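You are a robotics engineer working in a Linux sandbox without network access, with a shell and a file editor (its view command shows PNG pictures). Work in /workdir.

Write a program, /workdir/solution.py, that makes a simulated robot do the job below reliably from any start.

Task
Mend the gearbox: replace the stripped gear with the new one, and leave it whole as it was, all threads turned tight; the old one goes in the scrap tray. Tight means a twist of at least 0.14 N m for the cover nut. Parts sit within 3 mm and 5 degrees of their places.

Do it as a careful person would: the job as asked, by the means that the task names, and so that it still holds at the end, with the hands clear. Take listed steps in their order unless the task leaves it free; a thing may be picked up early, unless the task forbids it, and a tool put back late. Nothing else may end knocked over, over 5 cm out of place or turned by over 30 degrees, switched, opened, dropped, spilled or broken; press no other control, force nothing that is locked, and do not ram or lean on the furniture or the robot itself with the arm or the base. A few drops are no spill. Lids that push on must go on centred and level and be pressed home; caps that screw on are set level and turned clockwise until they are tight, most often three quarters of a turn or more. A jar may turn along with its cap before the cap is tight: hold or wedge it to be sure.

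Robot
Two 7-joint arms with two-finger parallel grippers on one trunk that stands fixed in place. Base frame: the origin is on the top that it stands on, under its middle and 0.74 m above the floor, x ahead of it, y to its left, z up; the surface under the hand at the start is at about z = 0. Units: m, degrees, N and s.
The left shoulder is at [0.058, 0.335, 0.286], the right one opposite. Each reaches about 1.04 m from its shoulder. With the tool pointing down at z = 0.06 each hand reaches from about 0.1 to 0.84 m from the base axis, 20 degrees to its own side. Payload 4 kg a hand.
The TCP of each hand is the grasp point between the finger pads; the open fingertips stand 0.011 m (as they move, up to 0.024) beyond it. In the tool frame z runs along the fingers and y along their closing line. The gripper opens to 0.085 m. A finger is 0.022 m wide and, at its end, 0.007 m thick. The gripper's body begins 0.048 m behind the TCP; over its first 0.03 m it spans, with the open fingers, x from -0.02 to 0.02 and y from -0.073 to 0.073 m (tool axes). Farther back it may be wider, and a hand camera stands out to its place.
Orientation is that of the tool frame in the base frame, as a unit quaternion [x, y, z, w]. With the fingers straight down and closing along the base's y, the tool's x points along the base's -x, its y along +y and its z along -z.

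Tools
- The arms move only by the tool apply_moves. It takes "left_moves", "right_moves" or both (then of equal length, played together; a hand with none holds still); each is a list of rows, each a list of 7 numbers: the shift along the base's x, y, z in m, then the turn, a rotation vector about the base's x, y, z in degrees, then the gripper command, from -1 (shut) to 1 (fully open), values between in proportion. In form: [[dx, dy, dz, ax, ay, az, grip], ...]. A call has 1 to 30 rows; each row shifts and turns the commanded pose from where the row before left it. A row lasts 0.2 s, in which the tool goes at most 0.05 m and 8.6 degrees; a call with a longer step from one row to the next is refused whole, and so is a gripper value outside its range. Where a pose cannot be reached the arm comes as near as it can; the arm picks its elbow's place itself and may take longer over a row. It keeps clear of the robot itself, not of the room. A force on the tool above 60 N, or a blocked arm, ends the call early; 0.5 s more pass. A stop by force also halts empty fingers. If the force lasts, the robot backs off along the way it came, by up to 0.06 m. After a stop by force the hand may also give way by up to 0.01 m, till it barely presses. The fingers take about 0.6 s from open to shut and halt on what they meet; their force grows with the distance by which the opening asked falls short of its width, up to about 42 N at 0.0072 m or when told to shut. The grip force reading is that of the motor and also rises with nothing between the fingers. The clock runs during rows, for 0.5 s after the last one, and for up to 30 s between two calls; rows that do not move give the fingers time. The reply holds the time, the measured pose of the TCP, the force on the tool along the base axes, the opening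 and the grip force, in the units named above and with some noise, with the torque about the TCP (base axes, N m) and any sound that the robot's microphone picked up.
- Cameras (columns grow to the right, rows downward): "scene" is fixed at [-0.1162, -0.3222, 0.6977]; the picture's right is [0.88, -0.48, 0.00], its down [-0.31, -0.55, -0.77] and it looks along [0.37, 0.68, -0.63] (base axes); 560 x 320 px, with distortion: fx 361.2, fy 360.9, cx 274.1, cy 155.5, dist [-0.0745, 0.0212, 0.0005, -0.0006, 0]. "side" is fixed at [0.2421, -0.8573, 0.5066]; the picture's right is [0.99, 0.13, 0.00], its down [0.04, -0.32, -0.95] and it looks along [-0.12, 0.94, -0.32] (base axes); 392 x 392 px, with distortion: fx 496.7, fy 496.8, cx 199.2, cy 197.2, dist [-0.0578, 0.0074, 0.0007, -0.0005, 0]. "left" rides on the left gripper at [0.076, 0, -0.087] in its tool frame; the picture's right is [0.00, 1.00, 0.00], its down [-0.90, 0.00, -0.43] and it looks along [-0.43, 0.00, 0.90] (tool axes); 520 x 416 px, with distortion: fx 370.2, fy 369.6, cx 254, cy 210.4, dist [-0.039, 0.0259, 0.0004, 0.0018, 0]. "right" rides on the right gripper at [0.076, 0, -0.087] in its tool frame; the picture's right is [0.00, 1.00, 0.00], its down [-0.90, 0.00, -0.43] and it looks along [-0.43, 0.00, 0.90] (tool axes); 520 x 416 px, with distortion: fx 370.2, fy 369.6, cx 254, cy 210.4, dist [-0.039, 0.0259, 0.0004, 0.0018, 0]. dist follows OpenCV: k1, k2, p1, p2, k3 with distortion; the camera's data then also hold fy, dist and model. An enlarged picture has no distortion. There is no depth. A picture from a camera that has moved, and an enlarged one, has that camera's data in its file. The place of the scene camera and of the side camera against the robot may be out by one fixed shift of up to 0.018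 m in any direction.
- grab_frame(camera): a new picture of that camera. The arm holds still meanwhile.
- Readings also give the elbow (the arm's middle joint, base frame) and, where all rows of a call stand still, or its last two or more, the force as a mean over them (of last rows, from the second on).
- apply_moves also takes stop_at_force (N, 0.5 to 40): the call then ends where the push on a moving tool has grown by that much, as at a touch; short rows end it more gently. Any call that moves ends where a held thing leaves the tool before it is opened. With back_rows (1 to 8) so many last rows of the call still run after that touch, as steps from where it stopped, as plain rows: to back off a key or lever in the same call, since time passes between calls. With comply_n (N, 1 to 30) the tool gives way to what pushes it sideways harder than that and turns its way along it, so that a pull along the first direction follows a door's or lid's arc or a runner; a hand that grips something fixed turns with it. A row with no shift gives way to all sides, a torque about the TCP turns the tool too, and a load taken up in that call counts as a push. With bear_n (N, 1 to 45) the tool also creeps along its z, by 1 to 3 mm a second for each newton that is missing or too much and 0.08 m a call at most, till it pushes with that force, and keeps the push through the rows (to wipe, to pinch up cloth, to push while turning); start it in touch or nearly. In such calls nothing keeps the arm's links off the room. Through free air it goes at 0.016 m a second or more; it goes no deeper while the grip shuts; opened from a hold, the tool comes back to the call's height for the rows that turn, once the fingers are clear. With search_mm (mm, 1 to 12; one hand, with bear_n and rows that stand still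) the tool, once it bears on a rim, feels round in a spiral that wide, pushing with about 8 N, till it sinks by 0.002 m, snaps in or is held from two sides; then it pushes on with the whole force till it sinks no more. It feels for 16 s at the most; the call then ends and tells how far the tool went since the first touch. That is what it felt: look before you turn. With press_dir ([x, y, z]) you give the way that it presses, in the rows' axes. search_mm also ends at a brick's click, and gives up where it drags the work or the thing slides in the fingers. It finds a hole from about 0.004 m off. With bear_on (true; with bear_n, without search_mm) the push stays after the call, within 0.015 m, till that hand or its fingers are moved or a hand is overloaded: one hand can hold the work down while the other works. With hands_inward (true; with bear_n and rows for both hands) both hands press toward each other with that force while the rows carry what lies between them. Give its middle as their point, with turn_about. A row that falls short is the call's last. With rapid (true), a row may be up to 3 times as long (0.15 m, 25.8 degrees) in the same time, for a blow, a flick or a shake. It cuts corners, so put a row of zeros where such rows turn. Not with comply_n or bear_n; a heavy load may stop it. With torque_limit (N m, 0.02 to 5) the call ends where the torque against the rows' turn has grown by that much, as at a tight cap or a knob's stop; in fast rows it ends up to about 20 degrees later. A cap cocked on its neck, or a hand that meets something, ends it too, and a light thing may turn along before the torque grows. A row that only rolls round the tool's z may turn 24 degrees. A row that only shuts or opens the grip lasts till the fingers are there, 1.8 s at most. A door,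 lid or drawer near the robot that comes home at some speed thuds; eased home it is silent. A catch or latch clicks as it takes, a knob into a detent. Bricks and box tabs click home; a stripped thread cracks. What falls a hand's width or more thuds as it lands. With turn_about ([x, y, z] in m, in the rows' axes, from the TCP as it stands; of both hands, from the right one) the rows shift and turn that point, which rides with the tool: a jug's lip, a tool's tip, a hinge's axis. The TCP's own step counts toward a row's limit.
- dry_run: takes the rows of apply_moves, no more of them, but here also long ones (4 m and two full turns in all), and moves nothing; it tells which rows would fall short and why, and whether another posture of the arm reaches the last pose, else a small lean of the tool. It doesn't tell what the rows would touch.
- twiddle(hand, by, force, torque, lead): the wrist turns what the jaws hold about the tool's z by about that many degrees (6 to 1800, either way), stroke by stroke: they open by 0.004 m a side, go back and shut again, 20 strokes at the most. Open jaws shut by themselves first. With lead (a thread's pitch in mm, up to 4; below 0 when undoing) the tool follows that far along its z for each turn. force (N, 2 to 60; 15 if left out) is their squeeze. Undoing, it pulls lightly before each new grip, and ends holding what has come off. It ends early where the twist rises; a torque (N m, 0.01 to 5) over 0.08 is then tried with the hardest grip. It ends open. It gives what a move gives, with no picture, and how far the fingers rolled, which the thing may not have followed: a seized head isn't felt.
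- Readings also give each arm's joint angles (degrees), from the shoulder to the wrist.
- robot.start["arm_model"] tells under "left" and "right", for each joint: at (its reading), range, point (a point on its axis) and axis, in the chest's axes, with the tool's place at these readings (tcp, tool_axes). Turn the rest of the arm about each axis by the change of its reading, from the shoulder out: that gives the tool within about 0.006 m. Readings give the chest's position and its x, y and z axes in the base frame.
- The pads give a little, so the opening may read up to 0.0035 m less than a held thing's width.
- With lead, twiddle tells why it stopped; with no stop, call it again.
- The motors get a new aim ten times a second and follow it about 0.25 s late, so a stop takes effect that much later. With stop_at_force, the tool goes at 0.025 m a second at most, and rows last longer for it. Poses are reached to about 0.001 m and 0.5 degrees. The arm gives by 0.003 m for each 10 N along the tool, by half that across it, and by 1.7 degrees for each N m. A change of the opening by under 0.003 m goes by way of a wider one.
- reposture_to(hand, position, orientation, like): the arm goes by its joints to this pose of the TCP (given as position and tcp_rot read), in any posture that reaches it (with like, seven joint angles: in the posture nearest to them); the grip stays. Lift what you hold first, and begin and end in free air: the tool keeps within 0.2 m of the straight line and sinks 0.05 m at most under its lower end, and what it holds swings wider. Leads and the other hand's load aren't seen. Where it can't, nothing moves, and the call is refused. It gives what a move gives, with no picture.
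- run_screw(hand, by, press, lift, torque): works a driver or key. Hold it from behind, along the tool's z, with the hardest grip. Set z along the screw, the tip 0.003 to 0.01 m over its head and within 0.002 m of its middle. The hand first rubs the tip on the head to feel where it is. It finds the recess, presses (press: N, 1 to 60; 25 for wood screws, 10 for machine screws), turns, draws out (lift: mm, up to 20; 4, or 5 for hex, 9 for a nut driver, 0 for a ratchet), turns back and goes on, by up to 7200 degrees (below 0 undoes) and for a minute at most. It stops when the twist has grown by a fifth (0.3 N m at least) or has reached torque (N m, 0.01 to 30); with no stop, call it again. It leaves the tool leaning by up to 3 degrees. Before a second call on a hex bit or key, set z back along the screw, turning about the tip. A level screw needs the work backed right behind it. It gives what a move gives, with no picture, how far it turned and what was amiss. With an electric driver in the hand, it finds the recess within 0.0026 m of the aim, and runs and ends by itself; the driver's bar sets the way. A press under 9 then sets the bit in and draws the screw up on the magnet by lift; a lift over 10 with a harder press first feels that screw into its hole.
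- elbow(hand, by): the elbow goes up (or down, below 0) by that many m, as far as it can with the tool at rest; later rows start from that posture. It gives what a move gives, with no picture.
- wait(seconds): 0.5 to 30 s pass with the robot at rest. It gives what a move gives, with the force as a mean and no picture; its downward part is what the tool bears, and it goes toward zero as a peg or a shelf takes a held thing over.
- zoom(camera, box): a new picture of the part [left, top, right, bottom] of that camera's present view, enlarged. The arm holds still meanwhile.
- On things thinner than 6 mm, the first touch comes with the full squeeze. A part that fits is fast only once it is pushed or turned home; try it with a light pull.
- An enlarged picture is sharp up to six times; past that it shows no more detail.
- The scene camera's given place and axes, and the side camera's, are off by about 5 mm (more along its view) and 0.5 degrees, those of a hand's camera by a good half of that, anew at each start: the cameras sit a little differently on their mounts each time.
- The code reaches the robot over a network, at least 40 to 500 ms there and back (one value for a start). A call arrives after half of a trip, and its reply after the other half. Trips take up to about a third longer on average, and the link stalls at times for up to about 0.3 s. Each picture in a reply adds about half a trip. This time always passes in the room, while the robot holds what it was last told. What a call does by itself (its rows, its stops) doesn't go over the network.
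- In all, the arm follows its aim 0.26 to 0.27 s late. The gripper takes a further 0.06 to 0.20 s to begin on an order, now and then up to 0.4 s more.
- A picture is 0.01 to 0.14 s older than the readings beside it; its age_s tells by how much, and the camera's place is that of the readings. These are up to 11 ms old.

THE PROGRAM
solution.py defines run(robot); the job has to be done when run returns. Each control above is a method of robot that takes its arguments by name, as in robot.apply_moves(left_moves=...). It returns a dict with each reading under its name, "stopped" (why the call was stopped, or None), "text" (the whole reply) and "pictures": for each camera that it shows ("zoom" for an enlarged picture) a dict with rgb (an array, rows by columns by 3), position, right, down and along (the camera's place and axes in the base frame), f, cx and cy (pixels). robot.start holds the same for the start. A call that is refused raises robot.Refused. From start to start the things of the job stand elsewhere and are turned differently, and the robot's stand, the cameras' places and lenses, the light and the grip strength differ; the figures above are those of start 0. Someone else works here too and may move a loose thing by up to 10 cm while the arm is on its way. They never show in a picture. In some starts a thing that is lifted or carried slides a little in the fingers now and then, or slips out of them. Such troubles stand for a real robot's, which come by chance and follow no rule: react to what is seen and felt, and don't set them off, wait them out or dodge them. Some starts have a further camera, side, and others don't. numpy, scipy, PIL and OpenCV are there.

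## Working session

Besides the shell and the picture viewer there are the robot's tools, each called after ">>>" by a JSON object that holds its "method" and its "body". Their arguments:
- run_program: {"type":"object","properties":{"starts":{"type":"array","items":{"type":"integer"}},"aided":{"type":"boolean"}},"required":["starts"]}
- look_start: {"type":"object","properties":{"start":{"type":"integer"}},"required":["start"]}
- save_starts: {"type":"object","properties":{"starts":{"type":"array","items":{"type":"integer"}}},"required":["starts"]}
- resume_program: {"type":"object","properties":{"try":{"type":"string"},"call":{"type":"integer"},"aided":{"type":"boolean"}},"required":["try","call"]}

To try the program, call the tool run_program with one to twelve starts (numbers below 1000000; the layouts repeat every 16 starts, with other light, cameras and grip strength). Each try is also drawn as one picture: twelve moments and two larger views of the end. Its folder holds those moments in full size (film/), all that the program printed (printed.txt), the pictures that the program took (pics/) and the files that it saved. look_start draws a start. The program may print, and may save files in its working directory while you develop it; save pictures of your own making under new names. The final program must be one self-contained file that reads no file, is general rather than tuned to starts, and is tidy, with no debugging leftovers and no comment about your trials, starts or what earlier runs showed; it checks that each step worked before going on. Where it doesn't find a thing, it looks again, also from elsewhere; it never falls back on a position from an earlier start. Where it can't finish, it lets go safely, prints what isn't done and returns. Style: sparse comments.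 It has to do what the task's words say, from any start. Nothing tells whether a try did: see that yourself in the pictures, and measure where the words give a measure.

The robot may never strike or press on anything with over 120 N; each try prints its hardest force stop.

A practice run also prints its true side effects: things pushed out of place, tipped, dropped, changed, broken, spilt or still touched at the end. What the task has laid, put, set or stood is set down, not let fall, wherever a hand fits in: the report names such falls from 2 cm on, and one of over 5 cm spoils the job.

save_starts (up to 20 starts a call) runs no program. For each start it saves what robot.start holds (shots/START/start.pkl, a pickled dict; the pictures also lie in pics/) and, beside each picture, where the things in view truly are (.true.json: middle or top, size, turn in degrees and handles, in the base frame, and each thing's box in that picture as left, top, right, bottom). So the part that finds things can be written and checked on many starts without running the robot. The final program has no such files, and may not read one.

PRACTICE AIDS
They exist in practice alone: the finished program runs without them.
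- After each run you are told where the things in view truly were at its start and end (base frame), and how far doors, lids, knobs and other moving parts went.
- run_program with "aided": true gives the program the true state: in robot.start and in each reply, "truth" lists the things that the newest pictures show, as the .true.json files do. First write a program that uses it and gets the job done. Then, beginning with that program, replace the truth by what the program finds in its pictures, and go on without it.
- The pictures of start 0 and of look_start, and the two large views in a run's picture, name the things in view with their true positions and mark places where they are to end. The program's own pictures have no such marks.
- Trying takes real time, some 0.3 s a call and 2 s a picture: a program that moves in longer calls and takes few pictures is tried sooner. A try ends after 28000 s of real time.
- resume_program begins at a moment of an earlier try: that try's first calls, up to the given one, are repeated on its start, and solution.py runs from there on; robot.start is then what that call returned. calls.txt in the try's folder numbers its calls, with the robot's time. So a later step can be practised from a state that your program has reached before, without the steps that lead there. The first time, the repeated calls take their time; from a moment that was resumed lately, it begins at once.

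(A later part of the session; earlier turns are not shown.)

```bash
cd /workdir && sed -n 375,415p src/a_base.py; sed -n 1,420p src/d_job.py
```

```text
        while rows:
            before = self.reply["right_elbow"][0]
            count = max(2, int((AHEAD - 0.05 - before) / 0.02))
            if not self.play(rows[:count]):
                return False
            rows = rows[count:]
            if abs(self.reply["right_elbow"][0] - 0.1) > 0.11:
                self.reply = self.robot.elbow(hand="right", by=0.3)
                if self.reply["right_elbow"][0] > max(before, AHEAD - 0.12):
                    return False
        return True

    def shift(self, by, step=0.01, **options):
        n = max(1, math.ceil(np.linalg.norm(by) / step))
        return self.play([self.row(np.array(by) / n)] * n, **options)

    def settle(self, pose, tolerance=0.0007):
        for _ in range(4):
            error = pose[:3] - self.frame.p
            if np.linalg.norm(error * [1, 1, 0.6]) < tolerance:
                return
            self.shift(0.8 * error)

    def bend(self, hand, shifts=0.0):
        """The sine of the wrist's angle with the elbow raised, or -1 beyond the arm's length."""
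        line = hand(self.wrist) + shifts - self.shoulder
        length, across = np.linalg.norm(line, axis=-1), np.cross(np.cross(line, UP), line)
        angle = np.arccos(np.clip((self.forearm ** 2 + length ** 2 - self.upper_arm ** 2) / (2 * self.forearm * length), -1, 1))
        tool = hand.R[:, 2]
        sine = -np.sin(angle) * (line @ tool) / length - np.cos(angle) * (across @ tool) / np.linalg.norm(across, axis=-1)
        return np.where(length < self.upper_arm + self.forearm - 0.008, sine, -1.0)

    def may_reach(self, pose, points=np.zeros((1, 3)), shifts=np.zeros(3)):
        """A quick test: the arm can take the pose, so shifted, and the points miss the wall and the left arm's column."""
        hand = Frame.of_hand(pose)
        world = (hand(points) + shifts[..., None, :])[..., :2]
        return ((self.bend(hand, shifts) > LEAST_BEND) & (world[..., 0].max(-1) < AHEAD)
                & (((world - self.left_base) ** 2).sum(-1).min(-1) > 0.046 ** 2))

    def reaches(self, poses):
        if not all(self.may_reach(pose) for pose in poses[1:]):


# The job

ORDER = (OLD_GEAR, NEW_GEAR, SPINDLE, COVER, NUT)
HUB = np.array([0.19, 0.12])
HEADROOM = 0.055  # over the bench; below it the hand feels its way
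TOURS = (((0.22, 0.02, -180, 8), (0.22, 0.22, -180, 8), (0.22, 0.36, -190, 0), (0.2, 0.12, -255, 8), (0.2, 0.16, -105, 8)),
         ((0.1, 0.1, -100, 0), (0.3, 0.42, -130, 0), (0.24, 0.44, -200, -15), (0.3, 0.2, -200, -15),
          (0.14, 0.14, -270, 0), (0.24, -0.1, -200, 0)))


def strain(lean):
    return lean / 75 if lean > 0 else -lean / 48


class Job:
    def __init__(self, robot):
        self.arm = Arm(robot)
        self.sight = Sight(robot, self.arm)
        self.bare, self.box = np.zeros(Terrain.SHAPE, bool), None
        self.places, self.load, self.hold, self.grasp = {}, None, None, None
        self.done, self.parked, self.missing = set(), {NEW_GEAR}, []
        self.failed_grips, self.failed_spots = [], []
        self.first_views, self.first_places = [], {}
        self.tracks = {}  # of things that creep over the bench: place, time and velocity
        self.upset = False  # the tray may have been struck since the old gear went in

    # Finding a way

    def terrain(self, gripped=None, width=1.0, bare=None):
        """All that stands on the bench, but for the pieces of the gripped thing up to that width."""
        ground = Terrain(self.bare if bare is None else bare)
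        ground.add(ground.within(np.zeros(2), 0.055), 0.13)
        if self.box is not None:
            housing = ground.inside(self.box, HOUSING_SIZE)
            ground.add(ground.inside(self.box, BASE_SIZE), 0.007)
            for x, y in product((-0.06, 0.06), (-0.023, 0.023)):
                ground.add(ground.within(self.box([x, y, 0]), 0.0055), 0.012)
            ground.add(ground.inside(self.box, (0.108, 0.028)), 0.03)
            ground.add(housing, 0.042)
            ground.add(housing & ~ground.inside(self.box * Frame([-0.008, 0, 0]), (0.07, 0.045)), HOUSING_RIM)
            ground.add(ground.inside(self.box * Frame([-0.035, -0.033, 0]), (0.009, 0.022)), 0.052)
            ground.add(ground.within(self.box(NUT.seat), 0.003), STUD_TOP)
        for part, frame in self.places.items():
            if part is TRAY:
                ground.add(ground.inside(frame, TRAY_SIZE), TRAY_FLOOR)
                ground.add(ground.inside(frame, TRAY_SIZE) & ~ground.inside(frame, TRAY_HOLLOW), TRAY_RIM)
            elif part is not self.load:
                for solid in part.bodies:
                    if part is not gripped or np.ptp(solid.corners[:, 1]) > width + 0.002:
                        ground.add_solid(frame(solid.corners))
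        return ground

    def admits(self, ground, pose, points, shifts=np.zeros(3)):
        """Whether the hand has room in this pose, so shifted: the fingers barely, the rest with some to spare."""
        world, fingers = Frame.of_hand(pose)(points) + shifts[..., None, :], points[:, 2] > -0.03
        return (self.arm.may_reach(pose, points, shifts) & (ground.gap(world[..., fingers, :], 0.002) > 0.0003)
                & (ground.gap(world[..., ~fingers, :], 0.006) > 0.004))

    def body(self):
        points = hand_points(self.arm.width)
        return points if self.load is None else np.vstack([points, self.grasp(self.load.points)])

    def route(self, ground, goal, then):
        """Poses that lead up, across and down towards the goal, clear of all things and within reach."""
        here, body = self.arm.pose, self.body()
        there = Frame.of_hand(goal)(body)
        if ground.gap(there, 0.004) < 0.003 or not self.arm.may_reach(goal, body):
            return None
        above = goal + RISE * max(0.0, HEADROOM - there[:, 2].min())
        hub_before, hub_after = np.r_[HUB, 0, here[3:]], np.r_[HUB, 0, goal[3:]]
        ways = ([], [np.r_[goal[:3], here[3:]]], [np.r_[here[:3], goal[3:]]], [hub_after], [hub_before],
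                [hub_before, np.r_[HUB, 0, here[3], 0, 0], np.r_[HUB, 0, goal[3], 0, 0], hub_after])
        routes = []
        for rank, way in enumerate(ways):
            legs = np.array([here, *way, goal]) * (1 - RISE)
            samples = np.vstack([np.linspace(a, b, 2 + int(np.abs((b - a) / [0.008, 0.008, 1, 6, 6, 6]).max()))
                                 for a, b in zip(legs, legs[1:])])
            hands = [Frame.of_hand(sample) for sample in samples]
            swept = np.vstack([hand(body) for hand in hands])
            level = max(min(here[2], above[2]), 0.007 - ground.gap(swept, 0.006), HEADROOM - swept[:, 2].min())
            legs[:, 2] = np.maximum(level, [here[2], *[level] * len(way), above[2]])
            bends = [self.arm.bend(Frame(level * UP) * hand) for hand in hands]
            if (swept[:, 0].max() < max(AHEAD, swept[:len(body), 0].max() + 0.002)
                    and min(bends) > min(LEAST_BEND, bends[0] - 0.01)):
                routes.append((level + 0.003 * rank, [*legs, above]))
        for _, poses in sorted(routes, key=lambda route: route[0]):
            if self.arm.reaches([*poses, goal, *then]):
                return poses
        return None

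    def sidestep(self, ground):
        """Close to the left arm the hand may have no room to rise; it then feels its way out sideways."""
        arm, here, body = self.arm, self.arm.pose, self.arm.frame(self.body())
        rise, apart = max(0.02, 0.17 - here[2]) * RISE, distance(here[:2], arm.left_base)
        if apart > 0.2 or arm.reaches([here, here + rise]):
            return False
        for shift in np.vstack([ring(radius, up, 12) for radius in (0.03, 0.06, 0.1) for up in (0.005, 0.025)]):
            there = here + np.r_[shift, 0, 0, 0]
            if (distance(there[:2], arm.left_base) > apart + 0.015
                    and ground.gap(body + np.linspace(0, shift, 12)[1:, None], 0.004).min() > 0.002
                    and arm.reaches([there, there + rise])):
                note('== sidestep', shift)
                return arm.shift(shift, 0.005, stop_at_force=5)
        return False

    def go(self, goal, then=(), ground=None):
        """Goes to the pose if it and those that follow can be reached."""
        arm, goal, ground = self.arm, np.array(goal, float), ground or self.terrain()
        poses = self.route(ground, goal, then)
        if poses is None and self.sidestep(ground):
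            poses = self.route(ground, goal, then)
        if poses is None:
            return False
        arrived = arm.travel(poses, 0.03 if self.load is None else 0.02)
        if arrived and poses[-1][2] > goal[2] + 0.001:
            arrived = arm.follow([goal], 0.005, stop_at_force=4)
        self.check_load()
        if arm.stopped:
            raise Trouble("the hand was stopped on its way")
        return arrived and distance(arm.frame.p, goal[:3]) < 0.015

    def retreat(self):
        return any(self.go(np.r_[HUB, height, self.arm.pose[3], 0, 0]) for height in (0.14, 0.19))

    def spread(self, width, ground):
        """Sets the opening of the empty fingers, where they have room to move."""
        arm, before = self.arm, self.arm.width
        if abs(width - before) > 0.002:
            swept = np.vstack([hand_points(between) for between in np.linspace(before, width, 8)])
            swept = arm.frame(swept[swept[:, 2] > -0.045])
            if ground.gap(swept, 0.004) < 0.003:
                note('== room to spread')
                if not self.go(arm.pose + RISE * max(0.02, 0.1 - swept[:, 2].min()), ground=ground) and not self.retreat():
                    raise NoWay("the fingers have no room")
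        arm.grip(width)
        if width + 0.004 < arm.width < before + 0.001:
            arm.grip(before)
            raise Trouble("the empty fingers met something")

    def unwind(self):
        """Turns the wrist back if it has flipped over."""
        arm = self.arm
        twist, bend = arm.reply["right_joint angles"][4:6]
        if (bend < 0 or abs(twist) > 110) and self.go(np.r_[HUB, 0.34, arm.pose[3], 0, 0]):
            note('== unwind')
            any(arm.reposture("right", Frame([*HUB, height], attitude(yaw)), [80, 30, 0, 80, 0, 70, yaw + 100])
                for yaw in (-180, -90, 0) for height in (0.3, 0.38))

    def make_room(self, point):
        arm = self.arm
        if distance(point[:2], arm.left_base) < 0.22 and len(arm.left_turns(point)):
            if distance(arm.frame.p[:2], arm.left_base) < 0.18:
                self.retreat()
            arm.left_away(point)

    # Finding things

    def load_pieces(self):
        return [] if self.load is None else [self.grasp(solid.corners) for solid in self.load.shape]

    def overview(self, stations):
        height = 0.29 if self.load is None else 0.34
        for x, y, yaw, lean in stations:
            if self.go((x, y, height, yaw, lean, 0)):
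                TR.tag = 'tour'
                yield self.sight.snap(load=self.load_pieces())

    def circle(self, point, gap, half=None):
        """Views of the point from up to three sides."""
        shots, taken, ground = [], [], self.terrain()
        yaws = sorted(range(-270, 1, 45), key=lambda yaw: abs(yaw - self.arm.pose[3]))
        for spread, lean in ((80, 0), (80, -25), (40, 0), (40, 25), (40, -25)):
            for yaw in yaws:
                pose = np.r_[point - attitude(yaw, lean) @ [0.03, 0, gap], yaw, lean, 0]
                if len(shots) < 3 and all(abs(yaw - other) > spread for other in taken) and self.go(pose, ground=ground):
                    taken.append(yaw)
                    shots.append(self.sight.snap(point if half else None, half, self.load_pieces()))
                    yield shots[-1]

    def open_bench(self, part):
        """All that is known not to be the part. Small unknown patches may be the part itself."""
        return self.terrain(part, bare=cv2.morphologyEx(np.uint8(self.bare), cv2.MORPH_CLOSE, disc(15)) > 0)

    def spots(self, part, upright):
        """Where the first solid of a thing could be."""
        grid = block((-0.08, 0.46), (-0.25, 0.62), (part.level,) * 2 if upright else (0.005, 0.085), 0.005)
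        ground = Terrain(self.bare)
        plausible = ground.gap(grid[:, None] * [1, 1, 0], 0.0) > -0.15
        return grid[plausible & (self.terrain().gap(grid[:, None], 0.02) < 0.06)]

    def inspect(self, part, guess):
        """Measures from close by a thing in any position; gives its frame, its score and its track, if any."""
        gap, ground = 0.1 if self.load is None else 0.15, self.open_bench(part)
        floors = {0.0, float(self.terrain().under(guess(part.middle), 0))}
        self.places[part], found = guess, (guess, 0.0, None)
        self.make_room(guess.p)
        TR.tag = 'inspect ' + part.name
        if next(self.circle(guess(part.middle), gap), None) is not None:
            guess, velocity = self.sight.watch(part, guess, ground, self.load_pieces())
            if velocity is None:
                found = *self.measure(part, guess, gap, floors), None
            else:
                found = self.trail(part, guess, gap, velocity)
        del self.places[part]
        note('inspect', part.name, '%.2f' % found[1], ERR(part, found[0]), 'printed' * bool(self.is_printed(part, *found[:2])))
        return (guess, 0.0, None) if self.is_printed(part, *found[:2]) else found

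    def is_printed(self, part, frame, score):
        """What was there while the part was still elsewhere is only a likeness, as on the leaflet."""
        homes = self.first_places.get(part, frame), self.box
        return (all(distance(home.p[:2], frame.p[:2]) > part.radius + 0.04 for home in homes)
                and align(part.shape, frame, self.first_views, [0.002] * 3 + [0.02] * 3, (0.003, 0.002))[1] > 0.4 * score)

    def measure(self, part, guess, gap, floors):
        point = guess(part.middle)
        views = self.sight.views(list(self.circle(point, gap, part.radius + 0.03)))
        heights = (part.level,) * 2 if part is TRAY else (max(0.004, point[2] - 0.035), point[2] + 0.035)
        spots = block(*zip(point[:2] - 0.05, point[:2] + 0.05), heights, 0.004)
        fits = [fit[:2] for fit in self.sight.search(part, views, spots, 3, (0,) * (part is TRAY))[:1]]
        if fits and part is not TRAY:
            fits += [self.sight.resting(part, views, fits[0][0], floor) for floor in floors]
        if part is not TRAY and (not fits or distance(fits[0][0](part.middle), point) > 0.004):
            fits.append(self.sight.resting(part, views, guess, 0.0))
        if part is COVER:
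            fits.append(align(part.shape, guess, views, [0.01] * 3 + [0.3] * 3, Sight.FINE))
        if fits and part is NEW_GEAR and distance(point[:2], self.box(part.seat)[:2]) < 0.03:
            # White on pale grey: it scores low in the housing.
            frame, score = align(part.shape, self.box * Frame(part.seat), views, Sight.PINNED, Sight.FINE)
            fits.append((frame, score + 0.12))
        return max(fits, key=lambda fit: fit[1], default=(guess, 0.0))

    def trail(self, part, guess, gap, velocity):
        """Measures a creeping thing; the views are shifted along with it."""
        since = self.arm.time
        views = self.sight.views(list(islice(self.circle(guess(part.middle) + 6 * velocity, gap, part.radius + 0.04), 2)))
        for view in views:
            view.given = Frame(velocity * (since - view.time)) * view.given
        frame, score = self.sight.resting(part, views, guess, 0.0)
        return frame, score + 0.05, (frame, since, velocity)

    def guesses(self, part, shots):
        """Where the part may be: first as each picture comes in, and then from all of them together."""
        views = []
        for shot in shots:
            views += self.sight.views([shot])
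            self.bare |= self.sight.bare_bench(views[-1:])
            frame, score = self.sight.lying(part, views[-1], self.open_bench(part), self.spots(part, True))
            note('lying', '%.2f' % score, frame and ERR(part, frame))
            if score > 0.33:
                yield frame
        found = self.sight.search(part, views, self.spots(part, part is TRAY), 6, (0,) * (part is TRAY), Sight.COARSE)
        note('guesses', [('%.2f %.2f' % item[1:], ERR(part, item[0])) for item in found[:4]])
        yield from [frame for frame, outline, colour in found[:3] if outline * colour > 0.04]

    def find(self, part):
        note('== find', part.name)
        last = self.places.pop(part, None)
        if self.load is None:
            self.spread(0.085, self.terrain())
        best, tried = (last, 0.0, None), []
        TR.tag = 'around ' + part.name
        rounds = ((self.circle(last.p * [1, 1, 0], 0.21) if last else (), 0.5), (self.overview(TOURS[0]), 0.48),
                  (self.overview(TOURS[1]), 0.44), (self.overview(TOURS[0]), 0.38))
        for shots, enough in rounds:
            if enough < 0.4:
                tried.clear()
            for guess in self.guesses(part, shots):
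                if all(distance(guess(part.middle), other(part.middle)) > 0.025
                       or abs(guess.tilt - other.tilt) * part.radius > 1.1 for other in tried):
                    tried.append(guess)
                    best = max(best, self.inspect(part, guess), key=lambda fit: fit[1])
                if best[1] >= enough:
                    break
            if best[1] >= enough:
                if best[2]:
                    self.tracks[part] = best[2]
                return self.register(part, best[0])
        raise Stuck(f"the {part.name} is nowhere to be seen")

    def register(self, part, frame):
        for floor in (0.0, TRAY_FLOOR, *[COVER.seat[2]] * (part is COVER)):
            if frame.tilt < 4 and abs(frame.p[2] - floor) < 0.002:
                frame = Frame.upright([*(frame(part.middle) - part.middle)[:2], floor], frame.heading)
        footprint = Terrain(np.ones(Terrain.SHAPE, bool))
        for solid in part.bodies:
            footprint.add_solid(frame(solid.corners))
        self.bare |= cv2.dilate(np.uint8(footprint.height > 0), disc(2)) > 0
        self.places[part] = frame
        if part in self.missing:
            self.missing.remove(part)
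        self.review(part)

    def review(self, part):
        if part in ORDER and part is not NUT:
            (self.done.add if self.is_home(part) else self.done.discard)(part)

    def miss(self, part):
        self.tracks.pop(part, None)
        if part not in self.missing:
            self.missing.append(part)

    def is_seated(self, part):
        off = (self.box * Frame(part.seat)).inverse() * self.places[part]
        if part is COVER:
            return off.tilt < 3 and all(distance(off(hole), hole) < 0.0022 for hole in (SPINDLE.seat, NUT.seat))
        if part is NUT:
            return off.tilt < 12 and np.linalg.norm(off.p[:2]) < 0.003 and -0.003 < off.p[2] < 0.011
        return off.tilt < 8 and np.linalg.norm(off.p) < 0.0025

    def is_home(self, part):
        if part is not OLD_GEAR:
            return self.is_seated(part)
        if TRAY not in self.places:
            return False
        middle = self.places[TRAY].inverse()(self.places[part](part.middle))
        return bool((np.abs(middle) < [TRAY_HOLLOW[0] / 2, TRAY_HOLLOW[1] / 2, 0.033]).all())

    def look(self, part):
        """Updates the place of a thing under the hand; false if it is not there."""
        TR.tag = 'look ' + part.name
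        pinned = part in (OLD_GEAR, NEW_GEAR, SPINDLE) and self.is_seated(part)
        guess = Frame(self.box(part.seat), self.places[part].R) if pinned else self.places[part]
        seen = self.sight.look(part, guess, pinned, self.load_pieces())
        if seen is None:
            self.miss(part)
        else:
            self.places[part] = seen
        return seen is not None

    def foresee(self, part, time):
        """The part's place at that time."""
        if part in self.tracks:
            frame, since, velocity = self.tracks[part]
            self.places[part] = Frame(velocity * (time - since)) * frame
        return self.places[part]

    def look_before(self, part, time):
        """Looks at the part; one that creeps, twice and just before that time."""
        if part not in self.tracks:
            return self.look(part)
        for lead in (7, 4.5):
            self.arm.wait(float(np.clip(time - lead - self.arm.time, 0.5, 20)))
            self.foresee(part, self.arm.time + 0.3)
            if not self.look(part):
                return False
            seen, (before, since, _) = self.places[part], self.tracks[part]
            crept = (seen(part.middle) - before(part.middle)) * [1, 1, 0]
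            self.tracks[part] = seen, self.arm.time, crept / (self.arm.time - since)
            note('track', 1000 * self.tracks[part][2], 'early by', time - self.arm.time)
        return True

    def calibrate(self):
        """Measures the gearbox from all sides, and with it how the camera sits on its mount."""
        self.make_room(self.box(NUT.seat))
        TR.tag = 'box'
        stations = ((-90, 0, 0.14), (-135, 0, 0.12), (-180, 20, 0.19), (-225, -15, 0.13), (-270, 0, 0.14))
        views = self.sight.views([self.sight.snap(self.box([0.005, 0, 0.06]), 0.06) for yaw, lean, z in stations
                                  if self.go((*self.box.p[:2], z, yaw, lean, 0))])
        if len(views) < 3:
            return False
        self.box, score = align(GEARBOX.shape, self.box, views, [0.01, 0.01, 0, 0, 0, 0.1],
                                (0.008, 0.005, 0.003, 0.002, 0.0012), [0.003, 0.003, 0.004, 0.006, 0.006, 0.006])
        note('calibrated', len(views), score, self.box.p, self.box.heading, self.sight.mount)
        if score < 0.45:
            self.sight.mount[:] = 0
        return score >= 0.45

    def survey(self):
        self.arm.left_away(HUB + [0, 0.12])
        views = []
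        for stations in (*TOURS, TOURS[0]):
            views += self.sight.views(list(self.overview(stations)))
            self.bare = self.sight.bare_bench(views)
            for frame, _, _ in self.sight.search(GEARBOX, views, self.spots(GEARBOX, True), 6, (0,), Sight.COARSE)[:1]:
                self.box = frame
                self.bare |= Terrain.inside(frame, BASE_SIZE)
                self.places = {part: frame * Frame(part.seat) for part in (OLD_GEAR, SPINDLE, COVER, NUT)}
                if self.calibrate():
                    return self.chart(views)
            self.box, self.places = None, {}
        raise Stuck("the gearbox is nowhere to be seen")

    def chart(self, views):
        self.bare = self.sight.bare_bench(views) | Terrain.inside(self.box, np.add(BASE_SIZE, 0.016))
        self.places = {part: self.box * Frame(part.seat) for part in self.places}
        for part in (TRAY, NEW_GEAR):
            for view in views:
                view.maps.clear()
            found = self.sight.search(part, views, self.spots(part, True), 6, (0,), (0.008, 0.005, 0.003, 0.002))
            note('chart', part.name, [('%.2f %.2f' % item[1:], ERR(part, item[0])) for item in found[:2]])
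            if found and found[0][1] > 0.3 and found[0][2] > 0.35:
                self.register(part, found[0][0])
            else:
                self.miss(part)
        self.first_views, self.first_places = views, dict(self.places)

    # Picking up

    def grips(self, part):
        """Attitudes of the hand that close square across the part, with how awkward they are."""
        frame, now = self.places[part], self.arm.pose[3]
        axis, standing = frame.R[:, 2], not 8 < frame.tilt < 172
        first = self.box.heading if standing else bearing(axis[1], axis[0])
        square = np.cross(axis, turn([0, 0, first])[:, 0] if abs(axis[2]) > 0.7 else -UP)
        square = frame.R[:, 1] if part is COVER else square / np.linalg.norm(square)
        for angle in np.arange(0, 360, 180 if part is COVER else 15 if abs(axis[2]) > 0.5 else 7.5):
            closing = turn(axis * angle) @ square
            yaw, roll = (bearing(-closing[0], closing[1]) + 290) % 360 - 290, -math.degrees(math.asin(closing[2]))
            if abs(roll) > 31:
                continue
            along = attitude(yaw, 0, roll).T @ -axis
            straight = bearing(along[0], along[2])
            for lean in (straight + np.arange(-25, 26, 12.5) if frame.tilt < 8 else np.arange(-35, 66, 10)):
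                slant = wrap(lean - straight)
                ends = [1.5 * strain(slant) if frame.tilt < 60 else strain(slant)]
                ends += [strain(wrap(slant + side * rest)) + 0.1 for rest in part.rests[1:] for side in (-1, 1)
                         if rest < frame.tilt - 40]
                cost = max(strain(lean), min(ends)) + abs(roll) / 60 + (abs(yaw - now) + abs(yaw + 240) / 2) / 2000
```

```bash
cd /workdir && sed -n 420,760p src/d_job.py
```

```text
                cost = max(strain(lean), min(ends)) + abs(roll) / 60 + (abs(yaw - now) + abs(yaw + 240) / 2) / 2000
                cost += 0.4 * (part is COVER and abs(wrap(yaw - frame.heading)) > 90)
                cost += sum(p is part and abs(yaw - y) < 25 and abs(lean - l) < 15 for p, y, l in self.failed_grips)
                yield cost, (yaw, lean, roll)

    @staticmethod
    def grip_pose(frame, hold, angles, offset=0.0):
        pad = [offset, 0, tip_reach(hold.width) - hold.depth]
        return np.r_[frame(hold.contact * UP) - attitude(*angles) @ pad, angles]

    @staticmethod
    def grip_shifts(frame, hold, angles):
        """Shifts of the hand that leave enough of the part between the pads, with how much worse they hold."""
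        R, aside = attitude(*angles), 0.007 + 0.65 * hold.leeway
        shifts = np.array([[x, 0, -z] for x in np.linspace(-aside, aside, 5) for z in (0, 0.002, 0.0035, 0.0055, 0.009)])
        line = np.linspace([-hold.leeway, 0, hold.span[0]], [hold.leeway, 0, hold.span[1]], 40)
        local = (line - hold.contact * UP) @ frame.R.T @ R - shifts[:, None]
        between = (np.abs(local[..., 0]) < 0.0085) & (local[..., 2] < hold.depth - 0.0032)
        length = between.mean(1) * distance(line[0], line[-1])
        cost = 0.1 * shifts.any(1) + 0.15 * np.abs(shifts[:, 0]) / aside + 0.5 * np.maximum(0, 1 - length / 0.01)
        return shifts[length > 0.003] @ R.T, cost[length > 0.003]

    def approaches(self, part, ground):
        """Holds that leave the hand room, the best first, each with a pose over the part and the one in which to close."""
        frame, options = self.places[part], []
        for rank, usual in enumerate(part.holds):
            around, holds = self.terrain(part, usual.width), (usual, replace(usual, opening=usual.width + 0.005))
            hands = [np.vstack([hand_points(hold.opening), hand_points(hold.width)]) for hold in holds]
            for cost, angles in self.grips(part):
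                pose, (shifts, flaws) = self.grip_pose(frame, usual, angles), self.grip_shifts(frame, usual, angles)
                costs = np.array([np.where(self.admits(around, pose, hand, shifts), flaws, np.inf) for hand in hands])
                costs += [[cost + 0.4 * rank], [cost + 0.4 * rank + 0.25]]
                if np.isfinite(costs).any():
                    narrow, k = np.unravel_index(costs.argmin(), costs.shape)
                    options.append((costs.min(), holds[narrow], pose + np.r_[shifts[k], 0, 0, 0], around))
        for _, hold, pose, around in sorted(options, key=lambda option: option[0]):
            opened = hand_points(hold.opening)
            hover = pose - np.r_[0.03 * attitude(*pose[3:])[:, 2], 0, 0, 0]
            hover += RISE * np.clip(0.006 - ground.gap(Frame.of_hand(hover)(opened), 0.004), 0, 0.04)
            if self.admits(around, pose, opened, np.linspace(0, hover[:3] - pose[:3], 8)).all():
                yield hold, hover, pose

    def approach(self, part):
        ground = self.terrain()
        for self.hold, hover, pose in islice(self.approaches(part, ground), 40):
            self.spread(self.hold.opening, ground)
            try:
                if self.go(hover, [pose], ground):
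                    return hover, pose
            except Trouble:
                self.failed_grips.append((part, *pose[3:5]))
                raise
        creeping = part in self.tracks
        self.miss(part)
        if not creeping and self.drag(part):
            raise Trouble(f"the {part.name} had to be drawn into the open")
        raise NoWay(f"the {part.name} is out of reach")

    def ways_out(self, part, ground):
        """Shifts over the bench that bring the part to where it can be gripped, the best first, with their costs."""
        frame, hold = self.places[part], part.holds[0]
        shifts = block((-0.14, 0.14), (-0.21, 0.21), (0, 0), 0.007)
        ways = frame(part.corners) + np.linspace(0, shifts, 25)[:, :, None]
        blocked, length = ground.under(ways, 0) > TRAY_FLOOR + 0.001, np.linalg.norm(shifts, axis=1)
        cost = 10 * (blocked.any(0) & ~blocked[0]).mean(-1) + 4 * length + 2 * (length < 0.012)
        cost += sum((ground.under(ways[-1], margin) > TRAY_FLOOR + 0.001).mean(-1) for margin in (0, 0.008, 0.016, 0.024))
        cost += 8 * np.maximum(0, 0.16 - np.linalg.norm((frame.p + shifts)[:, :2] - self.arm.left_base, axis=1))
        poses = [self.grip_pose(frame * Frame([along, 0, 0]), hold, angles) + (0.001 if part is COVER else 0.0055) * RISE
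                 for _, angles in sorted(self.grips(part))[:24] for along in {0, 0.8 * hold.leeway, -0.8 * hold.leeway}]
        for opening in (hold.width + 0.006, hold.opening, hold.opening + 0.006, hold.opening + 0.012):
            tight, opened = np.flatnonzero(cost < cost.min() + 2), hand_points(opening)
            for pose in poses:
                tight = tight[~self.admits(ground, pose, opened, shifts[tight])]
            cost[tight] += 0.5
        return sorted(zip(cost, shifts), key=lambda way: way[0])

    def drag(self, part):
        """Draws a thing that lies too tight for a grip into the open, with the shut fingers pressed on it."""
        arm, frame, ground, whole = self.arm, self.places[part], self.terrain(part), self.terrain()
        if frame(part.corners)[:, 2].min() > 0.015:
            return False
        hand, leeway, options = hand_points(0.0), part.holds[0].leeway, []
        for (cost, shift), along, lean, yaw in product(self.ways_out(part, ground)[:40:3], {0, leeway, -leeway},
                                                       (0, 15, -15, 30), range(-270, -89, 30)):
            point = frame(part.middle + [0.85 * along, 0, 0])
            point[2] = whole.under(point, 0.006)
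            pose = np.r_[point - attitude(yaw, lean)[:, 2] * tip_reach(0), yaw, lean, 0]
            pose += RISE * (point[2] - Frame.of_hand(pose)(hand)[:, 2].min())
            if self.admits(ground, pose, hand, np.linspace(0, shift, 13)).all():
                crowding = max(0.0, 0.17 - distance(Frame.of_hand(pose)(-0.15 * UP)[:2], arm.left_base))
                options.append((cost + 0.3 * strain(lean) + 2 * abs(along) + 8 * crowding, pose, shift))
        self.spread(0.0, whole)
        for _, pose, shift in sorted(options, key=lambda option: option[0])[:60]:
            if self.go(pose + 0.025 * RISE, [pose, pose + np.r_[shift, 0, 0, 0]], whole):
                arm.shift(-0.032 * UP, 0.003, stop_at_force=2)
                arm.play([arm.row()] * 4 + [arm.row(shift / 25)] * 25, bear_n=4, comply_n=8, press_dir=[0, 0, -1])
                arm.shift(0.03 * UP)
                self.places[part] = Frame(shift) * frame
                if distance(frame.p[:2], self.places[TRAY].p[:2]) < TRAY.radius + part.radius:
                    self.missing.insert(0, TRAY)
                return True
        return False

    def take_hold(self, part, frame):
        """Notes the part as held; the pads have centred and squared it."""
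        held = self.arm.frame.inverse() * frame
        R = turn([0, -bearing(held.R[0, 2], -held.R[2, 2]), 0]) @ DOWN
        if part is COVER and held.R[1, 1] < 0:
            R = R @ turn([0, 0, 180])
        self.load, self.grasp = part, Frame(held(self.hold.contact * UP) * [1, 0, 1] - self.hold.contact * R[:, 2], R)
        self.done.discard(part)
        self.parked.discard(part)
        self.tracks.pop(part, None)

    def pick(self, part):
        arm = self.arm
        note('== pick', part.name)
        for _ in range(4):
            self.make_room(self.places[part].p)
            if part in self.tracks:
                arm.wait(0.5)
            meeting = arm.time + 19
            planned = self.foresee(part, meeting)
            hover, pose = self.approach(part)
            if not self.look_before(part, meeting):
                raise Trouble(f"the {part.name} is not where it was")
            seen = self.foresee(part, self.arm.time + 4.5)
            off = np.linalg.norm(seen(part.corners) - planned(part.corners), axis=1).max()
            if off < (0.011 if part in self.tracks else 0.005):
                break
        else:
            self.miss(part)
            raise Trouble(f"the {part.name} keeps moving")
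        hover = arm.pose_of(seen * planned.inverse() * Frame.of_hand(hover))
        arm.follow([hover])
        arm.settle(hover, 0.001)
        seen = self.foresee(part, self.arm.time + 2.6)
        pose = arm.pose_of(seen * planned.inverse() * Frame.of_hand(pose))
        if arm.follow([pose], 0.005, stop_at_force=4) and part not in self.tracks:
            arm.settle(pose)
        if distance(arm.frame.p, pose[:3]) < 0.0035:
            arm.grip(0.0)
            if abs(arm.width - self.hold.width) < 0.003:
                self.take_hold(part, seen)
                self.check_grasp(lifted=False)
                if seen.p[2] > 0.03 or self.is_seated(part):
                    return self.draw(0.038)
                return self.ease_out()
            arm.grip(self.hold.opening)
        self.failed_grips.append((part, *pose[3:5]))
        arm.follow([hover], 0.01)
        if part in self.tracks:
            self.miss(part)
        raise Trouble(f"no hold on the {part.name}")

    def ease_out(self):
        """Lifts the load off the bench, and from under the gearbox's overhang."""
        self.draw(0.005)
        ground, body = self.terrain(), self.arm.frame(self.body())
        for shift in np.vstack([ring(radius, 0, 12) for radius in (0, 0.005, 0.01, 0.02, 0.03)]):
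            if ground.gap(body + shift + 0.006 * UP, 0.004) > 0:
                self.arm.shift(shift + 0.005 * UP, 0.004, stop_at_force=5)
                break
        self.check_load()

    def lose_load(self, how):
        part, self.load = self.load, None
        self.places[part] = self.arm.frame * self.grasp
        self.miss(part)
        raise Trouble(f"the {part.name} {how}")

    def check_load(self):
        if self.load is not None and self.arm.width < self.hold.width - 0.004:
            self.lose_load("has slipped out")

    def check_grasp(self, lifted=True):
        """Updates how the load sits in the fingers; false if that cannot be made out."""
        TR.tag = 'held ' + self.load.name
        seen = self.sight.held(self.load, self.grasp, lifted)
        self.grasp = seen or self.grasp
        return seen is not None

    def draw(self, by):
        """Lifts the load clear; if it sticks, it is lowered and let go."""
        arm, top = self.arm, self.arm.pose[2] + by
        for options in ({"stop_at_force": 10}, {"stop_at_force": 15, "comply_n": 2}):
            arm.shift((top - arm.pose[2]) * UP, 0.004, **options)
            self.check_load()
            if arm.pose[2] > top - 0.003:
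                return
            arm.play([arm.row()] * 5, comply_n=1)
        arm.shift((top - by - arm.pose[2]) * UP, 0.003, stop_at_force=3)
        arm.grip(self.hold.opening)
        self.lose_load("sticks")

    # Putting down

    @property
    def slant(self):
        """The hand's lean that holds the load upright."""
        return bearing(self.grasp.R[0, 2], -self.grasp.R[2, 2])

    def hold_pose(self, point, yaw, tilt=0.0):
        """The pose that puts the load at the point; the cover is kept square to the yaw."""
        angles = [yaw, wrap(self.slant + tilt), 0.0]
        if self.load is COVER:
            angles[0] -= wrap(Frame(R=attitude(0, self.slant) @ self.grasp.R).heading, 180)
        pose = np.r_[point - attitude(*angles) @ self.grasp.p, angles]
        return pose + RISE * max(0.0, 0.0008 - Frame.of_hand(pose)(hand_points(self.hold.width))[:, 2].min())

    def ways_to(self, point):
        now = self.arm.pose[3]
        if self.load is COVER:
            yaws = np.arange(-720, 361, 360) + self.box.heading + 180 * (self.grasp.R[1, 1] < 0)
        else:
            yaws = np.arange(-720, 361, 15) + self.box.heading
        yaws = yaws[(yaws > -292) & (yaws < 80)]
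        return [(point, yaw, 0) for yaw in sorted(yaws, key=lambda yaw: abs(yaw - now) + abs(yaw + 240) / 2)]

    def free_spots(self):
        """Ways to set the load down on the bench, upright if it can be and else as it would lie."""
        part, ground = self.load, self.terrain()
        for other, frame in self.places.items():
            if other is TRAY:
                ground.add(ground.inside(frame, TRAY_SIZE), TRAY_RIM)
            elif other is not part and other in (NEW_GEAR, NUT):
                ground.add(ground.within(frame(other.middle), other.radius + 0.008), 0.05)
        for point in self.failed_spots:
            ground.add(ground.within(point, 0.035), 0.05)
        grid = block((0.0, 0.34), (-0.14, 0.48), (0, 0), 0.01)
        grid = grid[(grid[:, 0] > self.arm.left_base[0] + 0.13) | (grid[:, 1] < self.arm.left_base[1])]
        for rest in part.rests:
            options, tried = [], []
            for tilt in {rest, -rest}:
                if strain(wrap(self.slant + tilt)) > 1.15:
                    continue
                for yaw in range(-270, -89 if abs(self.slant) < 30 else 61, 15 if part is COVER else 30):
                    R = attitude(yaw, self.slant + tilt) @ self.grasp.R
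                    origin = -(part.corners @ R.T)[:, 2].min() * UP if rest else np.zeros(3)
                    hand = Frame.of_hand(self.hold_pose(origin, yaw, tilt))
                    thing = (hand * self.grasp)(part.points)
                    near = grid[(ground.gap(grid[:, None] + thing, 0.008) > -0.002) & (self.arm.bend(hand, grid) > LEAST_BEND)]
                    points = np.vstack([hand(hand_points(self.hold.opening + 0.01)), thing]) + 0.003 * UP
                    room = sum(ground.gap(near[:, None] + points, margin) > 0 for margin in (0.006, 0.012, 0.018, 0.024))
                    cost = np.linalg.norm(near - self.box.p, axis=1) - 0.03 * room + abs(yaw - self.arm.pose[3]) * 0.0003
                    cost += 2 * np.maximum(0, 0.2 - np.linalg.norm(near[:, :2] - self.arm.left_base, axis=1))
                    cost += 4 * np.maximum(0, 0.06 - near[:, 0])
                    if rest:
                        cost += 0.15 * self.regrip_blocks(ground, hand * self.grasp, near)
                    options += [(c, yaw, tilt, *spot) for c, spot in zip(cost[room > 0], near[room > 0] + origin)]
            for _, yaw, tilt, *point in sorted(options):
                if all(distance(point, other) > 0.03 or abs(yaw - other_yaw) > 30 for other, other_yaw in tried):
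                    tried.append((point, yaw))
                    yield np.array(point), yaw, tilt
                    if len(tried) > 20:
                        break

    def regrip_blocks(self, ground, frame, spots):
        """For a load laid on its side at each of the spots: in how many ways the grip that stands it up is hindered."""
        hold, stem = self.load.holds[0], bearing(frame.R[1, 2], frame.R[0, 2])
        blocks = np.zeros(len(spots))
        for yaw, lean in ((stem, 55), (stem + 180, -35)):
            pose = self.grip_pose(frame, hold, (yaw, lean, 0)) + 0.01 * RISE
            hand = Frame.of_hand(pose)
            gap = ground.gap(spots[:, None] + hand(hand_points(hold.opening)), 0.008)
            blocks += (gap < 0) | (self.arm.bend(hand, spots) < 2 * LEAST_BEND)
        return blocks

    def bring(self, ways, above):
        """Carries the load over the first of the places that can be reached, and checks how it sits in the fingers."""
        ground = self.terrain()
        fingers = np.vstack([hand_points(self.hold.opening), hand_points(self.hold.width)])
        for way in ways:
            pose = self.hold_pose(*way)
            hover = pose + above * RISE
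            hover += RISE * np.clip(0.006 - ground.gap(Frame.of_hand(hover)(self.body()), 0.004), 0, 0.04)
            try:
                arrived = self.admits(ground, pose + 0.001 * RISE, fingers) and self.go(hover, [pose], ground)
            except Trouble:
                if self.load is not None:
                    self.failed_spots.append(way[0])
                raise
            if arrived:
                self.check_grasp()
                return way
        raise NoWay(f"there is no way to put the {self.load.name} down")

    def lower(self, way, entry):
        """Lowers the load till it rests, letting it find its guide; true if it got all the way down."""
        arm, goal = self.arm, self.hold_pose(*way)
        mouth = goal + (entry + 0.003) * RISE

        def short():
            self.check_load()
            return arm.pose[2] - goal[2]

        if arm.follow([mouth], 0.005, stop_at_force=4):
            arm.settle(mouth, 0.0004)
            arm.shift(-(short() + 0.003) * UP, 0.002, stop_at_force=3)
        if entry:
            arm.play([arm.row()] * 12, bear_n=5, comply_n=1.5, press_dir=[0, 0, -1])
            if max(0.0025, entry / 2) < short() < entry + 0.0025:
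                note('SEARCH', 1000 * short())
                arm.play([arm.row()] * 2, bear_n=8, search_mm=4, press_dir=[0, 0, -1])
        note('short', 1000 * short())
        return -0.004 < short() < (0.0028 if entry else 0.0035)

    def release(self, seated=False):
        part, arm = self.load, self.arm
        frame = self.box * Frame(part.seat) if seated else arm.frame * self.grasp
        arm.grip(self.hold.opening)
        self.load = None
        self.register(part, frame)
        arm.shift(0.03 * UP)
        if self.look(part):
            self.review(part)

    def set_down(self):
        part = self.load
        note('== set down', part.name)
        way = self.bring(self.free_spots(), 0.05)
        if not self.lower(way, 0):
            self.arm.shift(0.03 * UP)
            before = self.grasp
            self.check_grasp()
            if distance(before.p, self.grasp.p) < 0.002 or not self.lower(way, 0):
                self.failed_spots.append(way[0])
                raise Trouble(f"the {part.name} does not come down to the bench")
        self.release()
        if way[2]:
            self.failed_spots.append(way[0])
            self.miss(part)

    def let_go(self):
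        """Puts the load down by feel alone."""
        arm, part = self.arm, self.load
        arm.shift(max(0.0, 0.17 - arm.pose[2]) * UP, 0.005, stop_at_force=10)
        with suppress(Trouble):
            poses = (self.hold_pose(*way) for way in self.free_spots())
            any(self.go(np.r_[pose[:2], 0.17, pose[3:]], [pose]) for pose in poses)
        if self.load is not None:
```

```bash
cd /workdir && sed -n 760,1050p src/d_job.py
```

```text
        if self.load is not None:
            arm.shift(-arm.pose[2] * UP, 0.005, stop_at_force=3)
            self.load, self.places[part] = None, arm.frame * self.grasp
            self.miss(part)
        arm.grip(self.hold.opening)
        arm.shift(0.05 * UP, 0.005, stop_at_force=10)

    def put_in(self, host, offset, entry):
        """Puts the load in the tray or in the parked cover, wherever that is by now."""
        note('== put in', host.name)
        for _ in range(4):
            point = self.places[host](offset)
            self.make_room(point)
            way = self.bring(self.ways_to(point), 0.045)
            if not self.look(host):
                raise Trouble(f"the {host.name} is not where it was")
            way = (self.places[host](offset), *way[1:])
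            if distance(point, way[0]) < 0.005:
                self.arm.follow([self.hold_pose(*way) + 0.03 * RISE], 0.01)
                if self.lower(way, entry):
                    return self.release()
                self.draw(0.02)
        raise NoWay(f"the {self.load.name} does not go into the {host.name}")

    def seat(self):
        """Puts the load in its place in the gearbox, and keeps hold of it."""
        part, arm = self.load, self.arm
        note('== seat', part.name)
        point = self.box([*part.seat[:2], STUD_TOP - part.entry] if part is NUT else part.seat)
        self.make_room(self.box(NUT.seat))
        for _ in range(3):
            way = self.bring(self.ways_to(point), 0.016 if part is NUT else 0.045)
            if part is COVER:
                top = self.places[SPINDLE](0.059 * UP) - self.box(SPINDLE.seat)
                over_spindle = self.hold_pose(point + top * [1, 1, 0] + 0.036 * UP, way[1])
                arm.follow([over_spindle])
                arm.settle(over_spindle)
                arm.shift(-0.012 * UP, 0.002, stop_at_force=3)
            if self.lower(way, part.entry):
                return way
            self.draw(max(0.005, self.hold_pose(*way)[2] + 0.04 - arm.pose[2]))
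        if part is not NEW_GEAR:
            self.done.discard(ORDER[ORDER.index(part) - 1])
        raise NoWay(f"the {part.name} does not go home")

    # The nut

    def nut_pose(self, foot, yaw):
        """The fingers stay well above the cover, lest they drag it round."""
        return self.grip_pose(Frame([*self.box(NUT.seat)[:2], foot + 0.002]), NUT.holds[0], (yaw, 0, 0), -NUT_OFFSET)

    def reach_nut(self, foot):
        """Brings the open fingers round the nut on its stud; gives the yaws between which they can turn it."""
        arm, self.hold = self.arm, NUT.holds[0]
        self.make_room(self.box(NUT.seat))
        if distance(arm.frame.p, self.nut_pose(foot, arm.pose[3])[:3]) <= 0.006:
            arm.grip(self.hold.opening)
        else:
            self.spread(self.hold.opening, self.terrain())
            if not any(self.go(self.nut_pose(foot + 0.026, yaw), [self.nut_pose(foot, yaw)]) for yaw in (-210, -180, -240, -135)):
                raise NoWay("the nut is out of reach")
            pose = self.nut_pose(foot, arm.pose[3])
            arm.settle(pose + 0.026 * RISE, 0.001)
            if not arm.follow([pose], 0.005, stop_at_force=4):
                self.miss(NUT)
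                raise Trouble("the fingers met something beside the nut")
        now = arm.pose[3]
        low, high = (next((yaw for yaw in yaws if arm.reaches([self.nut_pose(foot, at) for at in np.linspace(now, yaw, 6)])), now)
                     for yaws in (range(-285, int(now), 15), range(max(-90, int(now)), int(now), -15)))
        if high - low < 45:
            raise NoWay("there is no room to turn the nut")
        note('span', low, high)
        return low, min(high, low + 192)

    def regrip_nut(self, foot, yaw):
        """The open fingers turn back above the gear's stem, which stands close by."""
        arm, goal, above = self.arm, self.nut_pose(foot, yaw), self.nut_pose(foot + 0.007, self.arm.pose[3])
        arm.set_opening(self.hold.opening)
        arm.play([arm.row(), arm.row(above[:3] - arm.frame.p), *arm.stroke(yaw - arm.pose[3], 0), arm.row(-0.007 * UP)])
        arm.settle(goal, 0.0009)
        arm.grip(0.0)
        if abs(arm.width - self.hold.width) > 0.003:
            arm.grip(self.hold.opening)
            self.miss(NUT)
            raise Trouble("no hold on the nut")

    def unscrew(self):
        note('== unscrew')
        arm, foot, turned = self.arm, self.places[NUT].p[2], 0.0
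        self.done.discard(NUT)
        low, high = self.reach_nut(foot)
        while turned < 3600:
            self.regrip_nut(foot, low)
            start = arm.pose[3]
            arm.play(arm.stroke(high - start, (high - start) / 360 * PITCH, 12 if turned else 8))
            angle = max(arm.pose[3] - start, 10)
            turned, foot = turned + angle, min(foot + angle / 360 * PITCH, STUD_TOP - NUT.entry)
            self.places[NUT] = self.box * Frame([*NUT.seat[:2], foot])
            gripped = arm.frame
            arm.shift(0.006 * UP, 0.001, stop_at_force=4)
            if arm.pose[2] > gripped.p[2] + 0.004 or arm.width < self.hold.width - 0.004:
                note('turned', turned)
                self.take_hold(NUT, arm.frame * gripped.inverse() * self.places[NUT])
                return self.draw(0.008)
        raise Trouble("the nut does not come off")

    def run_down(self, low, high):
        """Screws the nut on till it meets the cover."""
        arm, foot, turned, jams = self.arm, self.places[NUT].p[2], 0.0, 0
        while turned < 3600 and jams < 3:
            self.regrip_nut(foot, high)
            start = arm.pose[3]
            if turned < 350 and foot > NUT.seat[2] + 0.004:
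                arm.play(arm.stroke(low - start, 0, 8), bear_n=4, comply_n=2)
            else:
                arm.play(arm.stroke(low - start, (low - start) / 360 * PITCH), torque_limit=0.08)
            angle = max(start - arm.pose[3], 10)
            turned, foot = turned + angle, max(foot - angle / 360 * PITCH, NUT.seat[2])
            self.places[NUT] = self.box * Frame([*NUT.seat[:2], foot])
            if arm.stopped:
                if self.nut_gap() < 0.002:
                    return True
                jams += 1
        return False

    def nut_gap(self):
        TR.tag = 'gap nut'
        seat = self.box * Frame(NUT.seat)
        views = self.sight.close_up(NUT, seat, 0.015)
        fits = [align(NUT.shape, seat * Frame(gap * UP), views, [0.0002, 0.0002, 0.004, 0, 0, 0], Sight.FINE[1:])
                for gap in (0, 0.003, 0.006)]
        frame, score = max(fits, key=lambda fit: fit[1])
        note('nut gap', 1000 * (frame.p[2] - seat.p[2]), '%.2f' % score, ERR(NUT, frame))
        return frame.p[2] - seat.p[2] if score > 0.4 else math.inf

    def draw_tight(self, low, high):
        """The pads slip on the knurl, yet each stroke draws the nut tighter: the less twist they give, the more strokes."""
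        note('== slip')
        arm, twists = self.arm, []
        while len(twists) < 30:
            self.regrip_nut(NUT.seat[2], min(high, (low + high) / 2 + 30))
            arm.play(arm.stroke(-min(60, high - low), 0, 2), torque_limit=MOST_TWIST)
            twists.append(MOST_TWIST if arm.stopped else max(0.0, arm.reply["right_moment"][2]))
            note('twist', arm.reply["right_moment"][2])
            if len(twists) >= 3 and np.square(twists).sum() >= 6 * TIGHT ** 2:
                print(f"The nut was drawn tight in {len(twists)} strokes, the pads slipping at {np.median(twists):.2f} N m.")
                return True
        return False

    def tighten(self):
        note('== tighten')
        arm = self.arm
        low, high = self.reach_nut(self.places[NUT].p[2])
        if not self.run_down(low, high):
            self.unscrew()
            self.park(NUT)
            self.miss(NUT)
            raise Trouble("the nut does not run down its thread")
        tight = self.draw_tight(low, high)
        arm.grip(self.hold.opening)
        arm.shift(0.045 * UP)
        arm.grip(0.085)
        if not tight:
            raise Trouble("the nut does not come tight")

    def check_closed(self):
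        if not any(self.go((*self.box.p[:2], 0.13, yaw, 0, 0)) for yaw in (-270, -225, -180)):
            raise NoWay("the gearbox cannot be looked at")
        if not self.look(COVER) or not self.is_seated(COVER):
            self.done.discard(COVER)
            raise Trouble("the cover has shifted under the nut")
        if self.nut_gap() > 0.0025:
            self.miss(NUT)
            raise Trouble("the nut is not down on the cover")

    # The course of the job

    def take(self, part):
        if self.load not in (None, part):
            self.park(self.load)
        if self.load is None:
            if part is NUT and self.is_seated(NUT):
                self.unscrew()
            else:
                self.pick(part)

    def park(self, part):
        self.take(part)
        try:
            if part is SPINDLE and COVER in self.parked and self.places[COVER].tilt < 3:
                self.put_in(COVER, (NUT.seat[0], 0, 0.001), SPINDLE.entry)
        except NoWay:
            pass
        if self.load is not None:
            self.set_down()
        self.parked.add(part)

    def install(self, part):
        if part is not NUT or self.load is not None or not self.is_seated(NUT):
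            self.take(part)
            if abs(self.slant) > 27:
                return self.park(part)
            try:
                if part is OLD_GEAR:
                    return self.put_in(TRAY, TRAY_FLOOR * UP, 0)
                way = self.seat()
            except NoWay:
                self.park(part)
                raise
            if part is not NUT:
                return self.release(seated=True)
            self.load, self.places[NUT] = None, Frame(way[0])
        self.tighten()
        self.check_closed()
        self.done.add(NUT)

    def step(self):
        if TRAY not in self.places and TRAY not in self.missing:
            return self.survey()
        if self.missing:
            return self.find(self.missing[0])
        wanted = next(part for part in ORDER if part not in self.done)
        in_box = self.box.inverse()(self.places[OLD_GEAR].p)
        stray = wanted is OLD_GEAR and (np.abs(in_box[:2]) > np.divide(HOUSING_SIZE, 2)).any()
        for part in reversed(ORDER[max(ORDER.index(wanted) + 1, 2):]):
            if part not in self.parked and not stray:
                return self.park(part)
        self.install(wanted)
        if wanted is NUT and self.upset:
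            self.upset = False
            self.missing += [TRAY, OLD_GEAR]

    def back_off(self, trouble):
        """After a failed step: up and away, with whatever is still in the fingers."""
        arm = self.arm
        if OLD_GEAR in self.done and TRAY in self.places:
            self.upset |= distance(arm.frame.p[:2], self.places[TRAY].p[:2]) < 0.12
        if self.load is None and arm.width > 0.004:
            arm.grip(max(arm.width + 0.008, 0.0425 * (arm.command + 1)))
        if arm.pose[2] < 0.14:
            arm.shift(0.035 * UP, 0.005, stop_at_force=10)
        if self.load is not None and arm.width > self.hold.width - 0.004 and not self.check_grasp():
            self.let_go()
        if isinstance(trouble, NoWay):
            if distance(arm.frame.p[:2], arm.left_base) < 0.18:
                arm.left_away(arm.frame.p)
            with suppress(Trouble):
                self.retreat()

    def work(self):
        troubles = 0
        for _ in range(60):
            if len(self.done) == len(ORDER) and not self.missing:
                return
            try:
                self.check_load()
                self.unwind()
                self.step()
            except (Trouble, self.arm.robot.Refused) as trouble:
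                print(f"{trouble}.".capitalize()); note('TROUBLE', trouble)
                self.back_off(trouble)
                troubles += 1
                if troubles > 14:
                    break
        raise Stuck("too much has gone wrong")

    def leave(self):
        """Sets down what is still held and takes the hand clear."""
        for _ in range(3):
            try:
                self.check_load()
                if self.load is not None:
                    self.set_down()
            except Trouble as trouble:
                self.back_off(trouble)
        if self.load is not None:
            self.let_go()
        self.arm.shift(max(0.0, 0.22 - self.arm.pose[2]) * UP, 0.02)
        self.arm.grip(0.085)


def run(robot):
    job = Job(robot)
    try:
        job.work()
        print("The gearbox is mended.")
    except Exception as reason:
        note(traceback.format_exc())
        print(f"Not finished: {reason}. Not in place: {', '.join(part.name for part in ORDER if part not in job.done)}.")
    job.leave()
```

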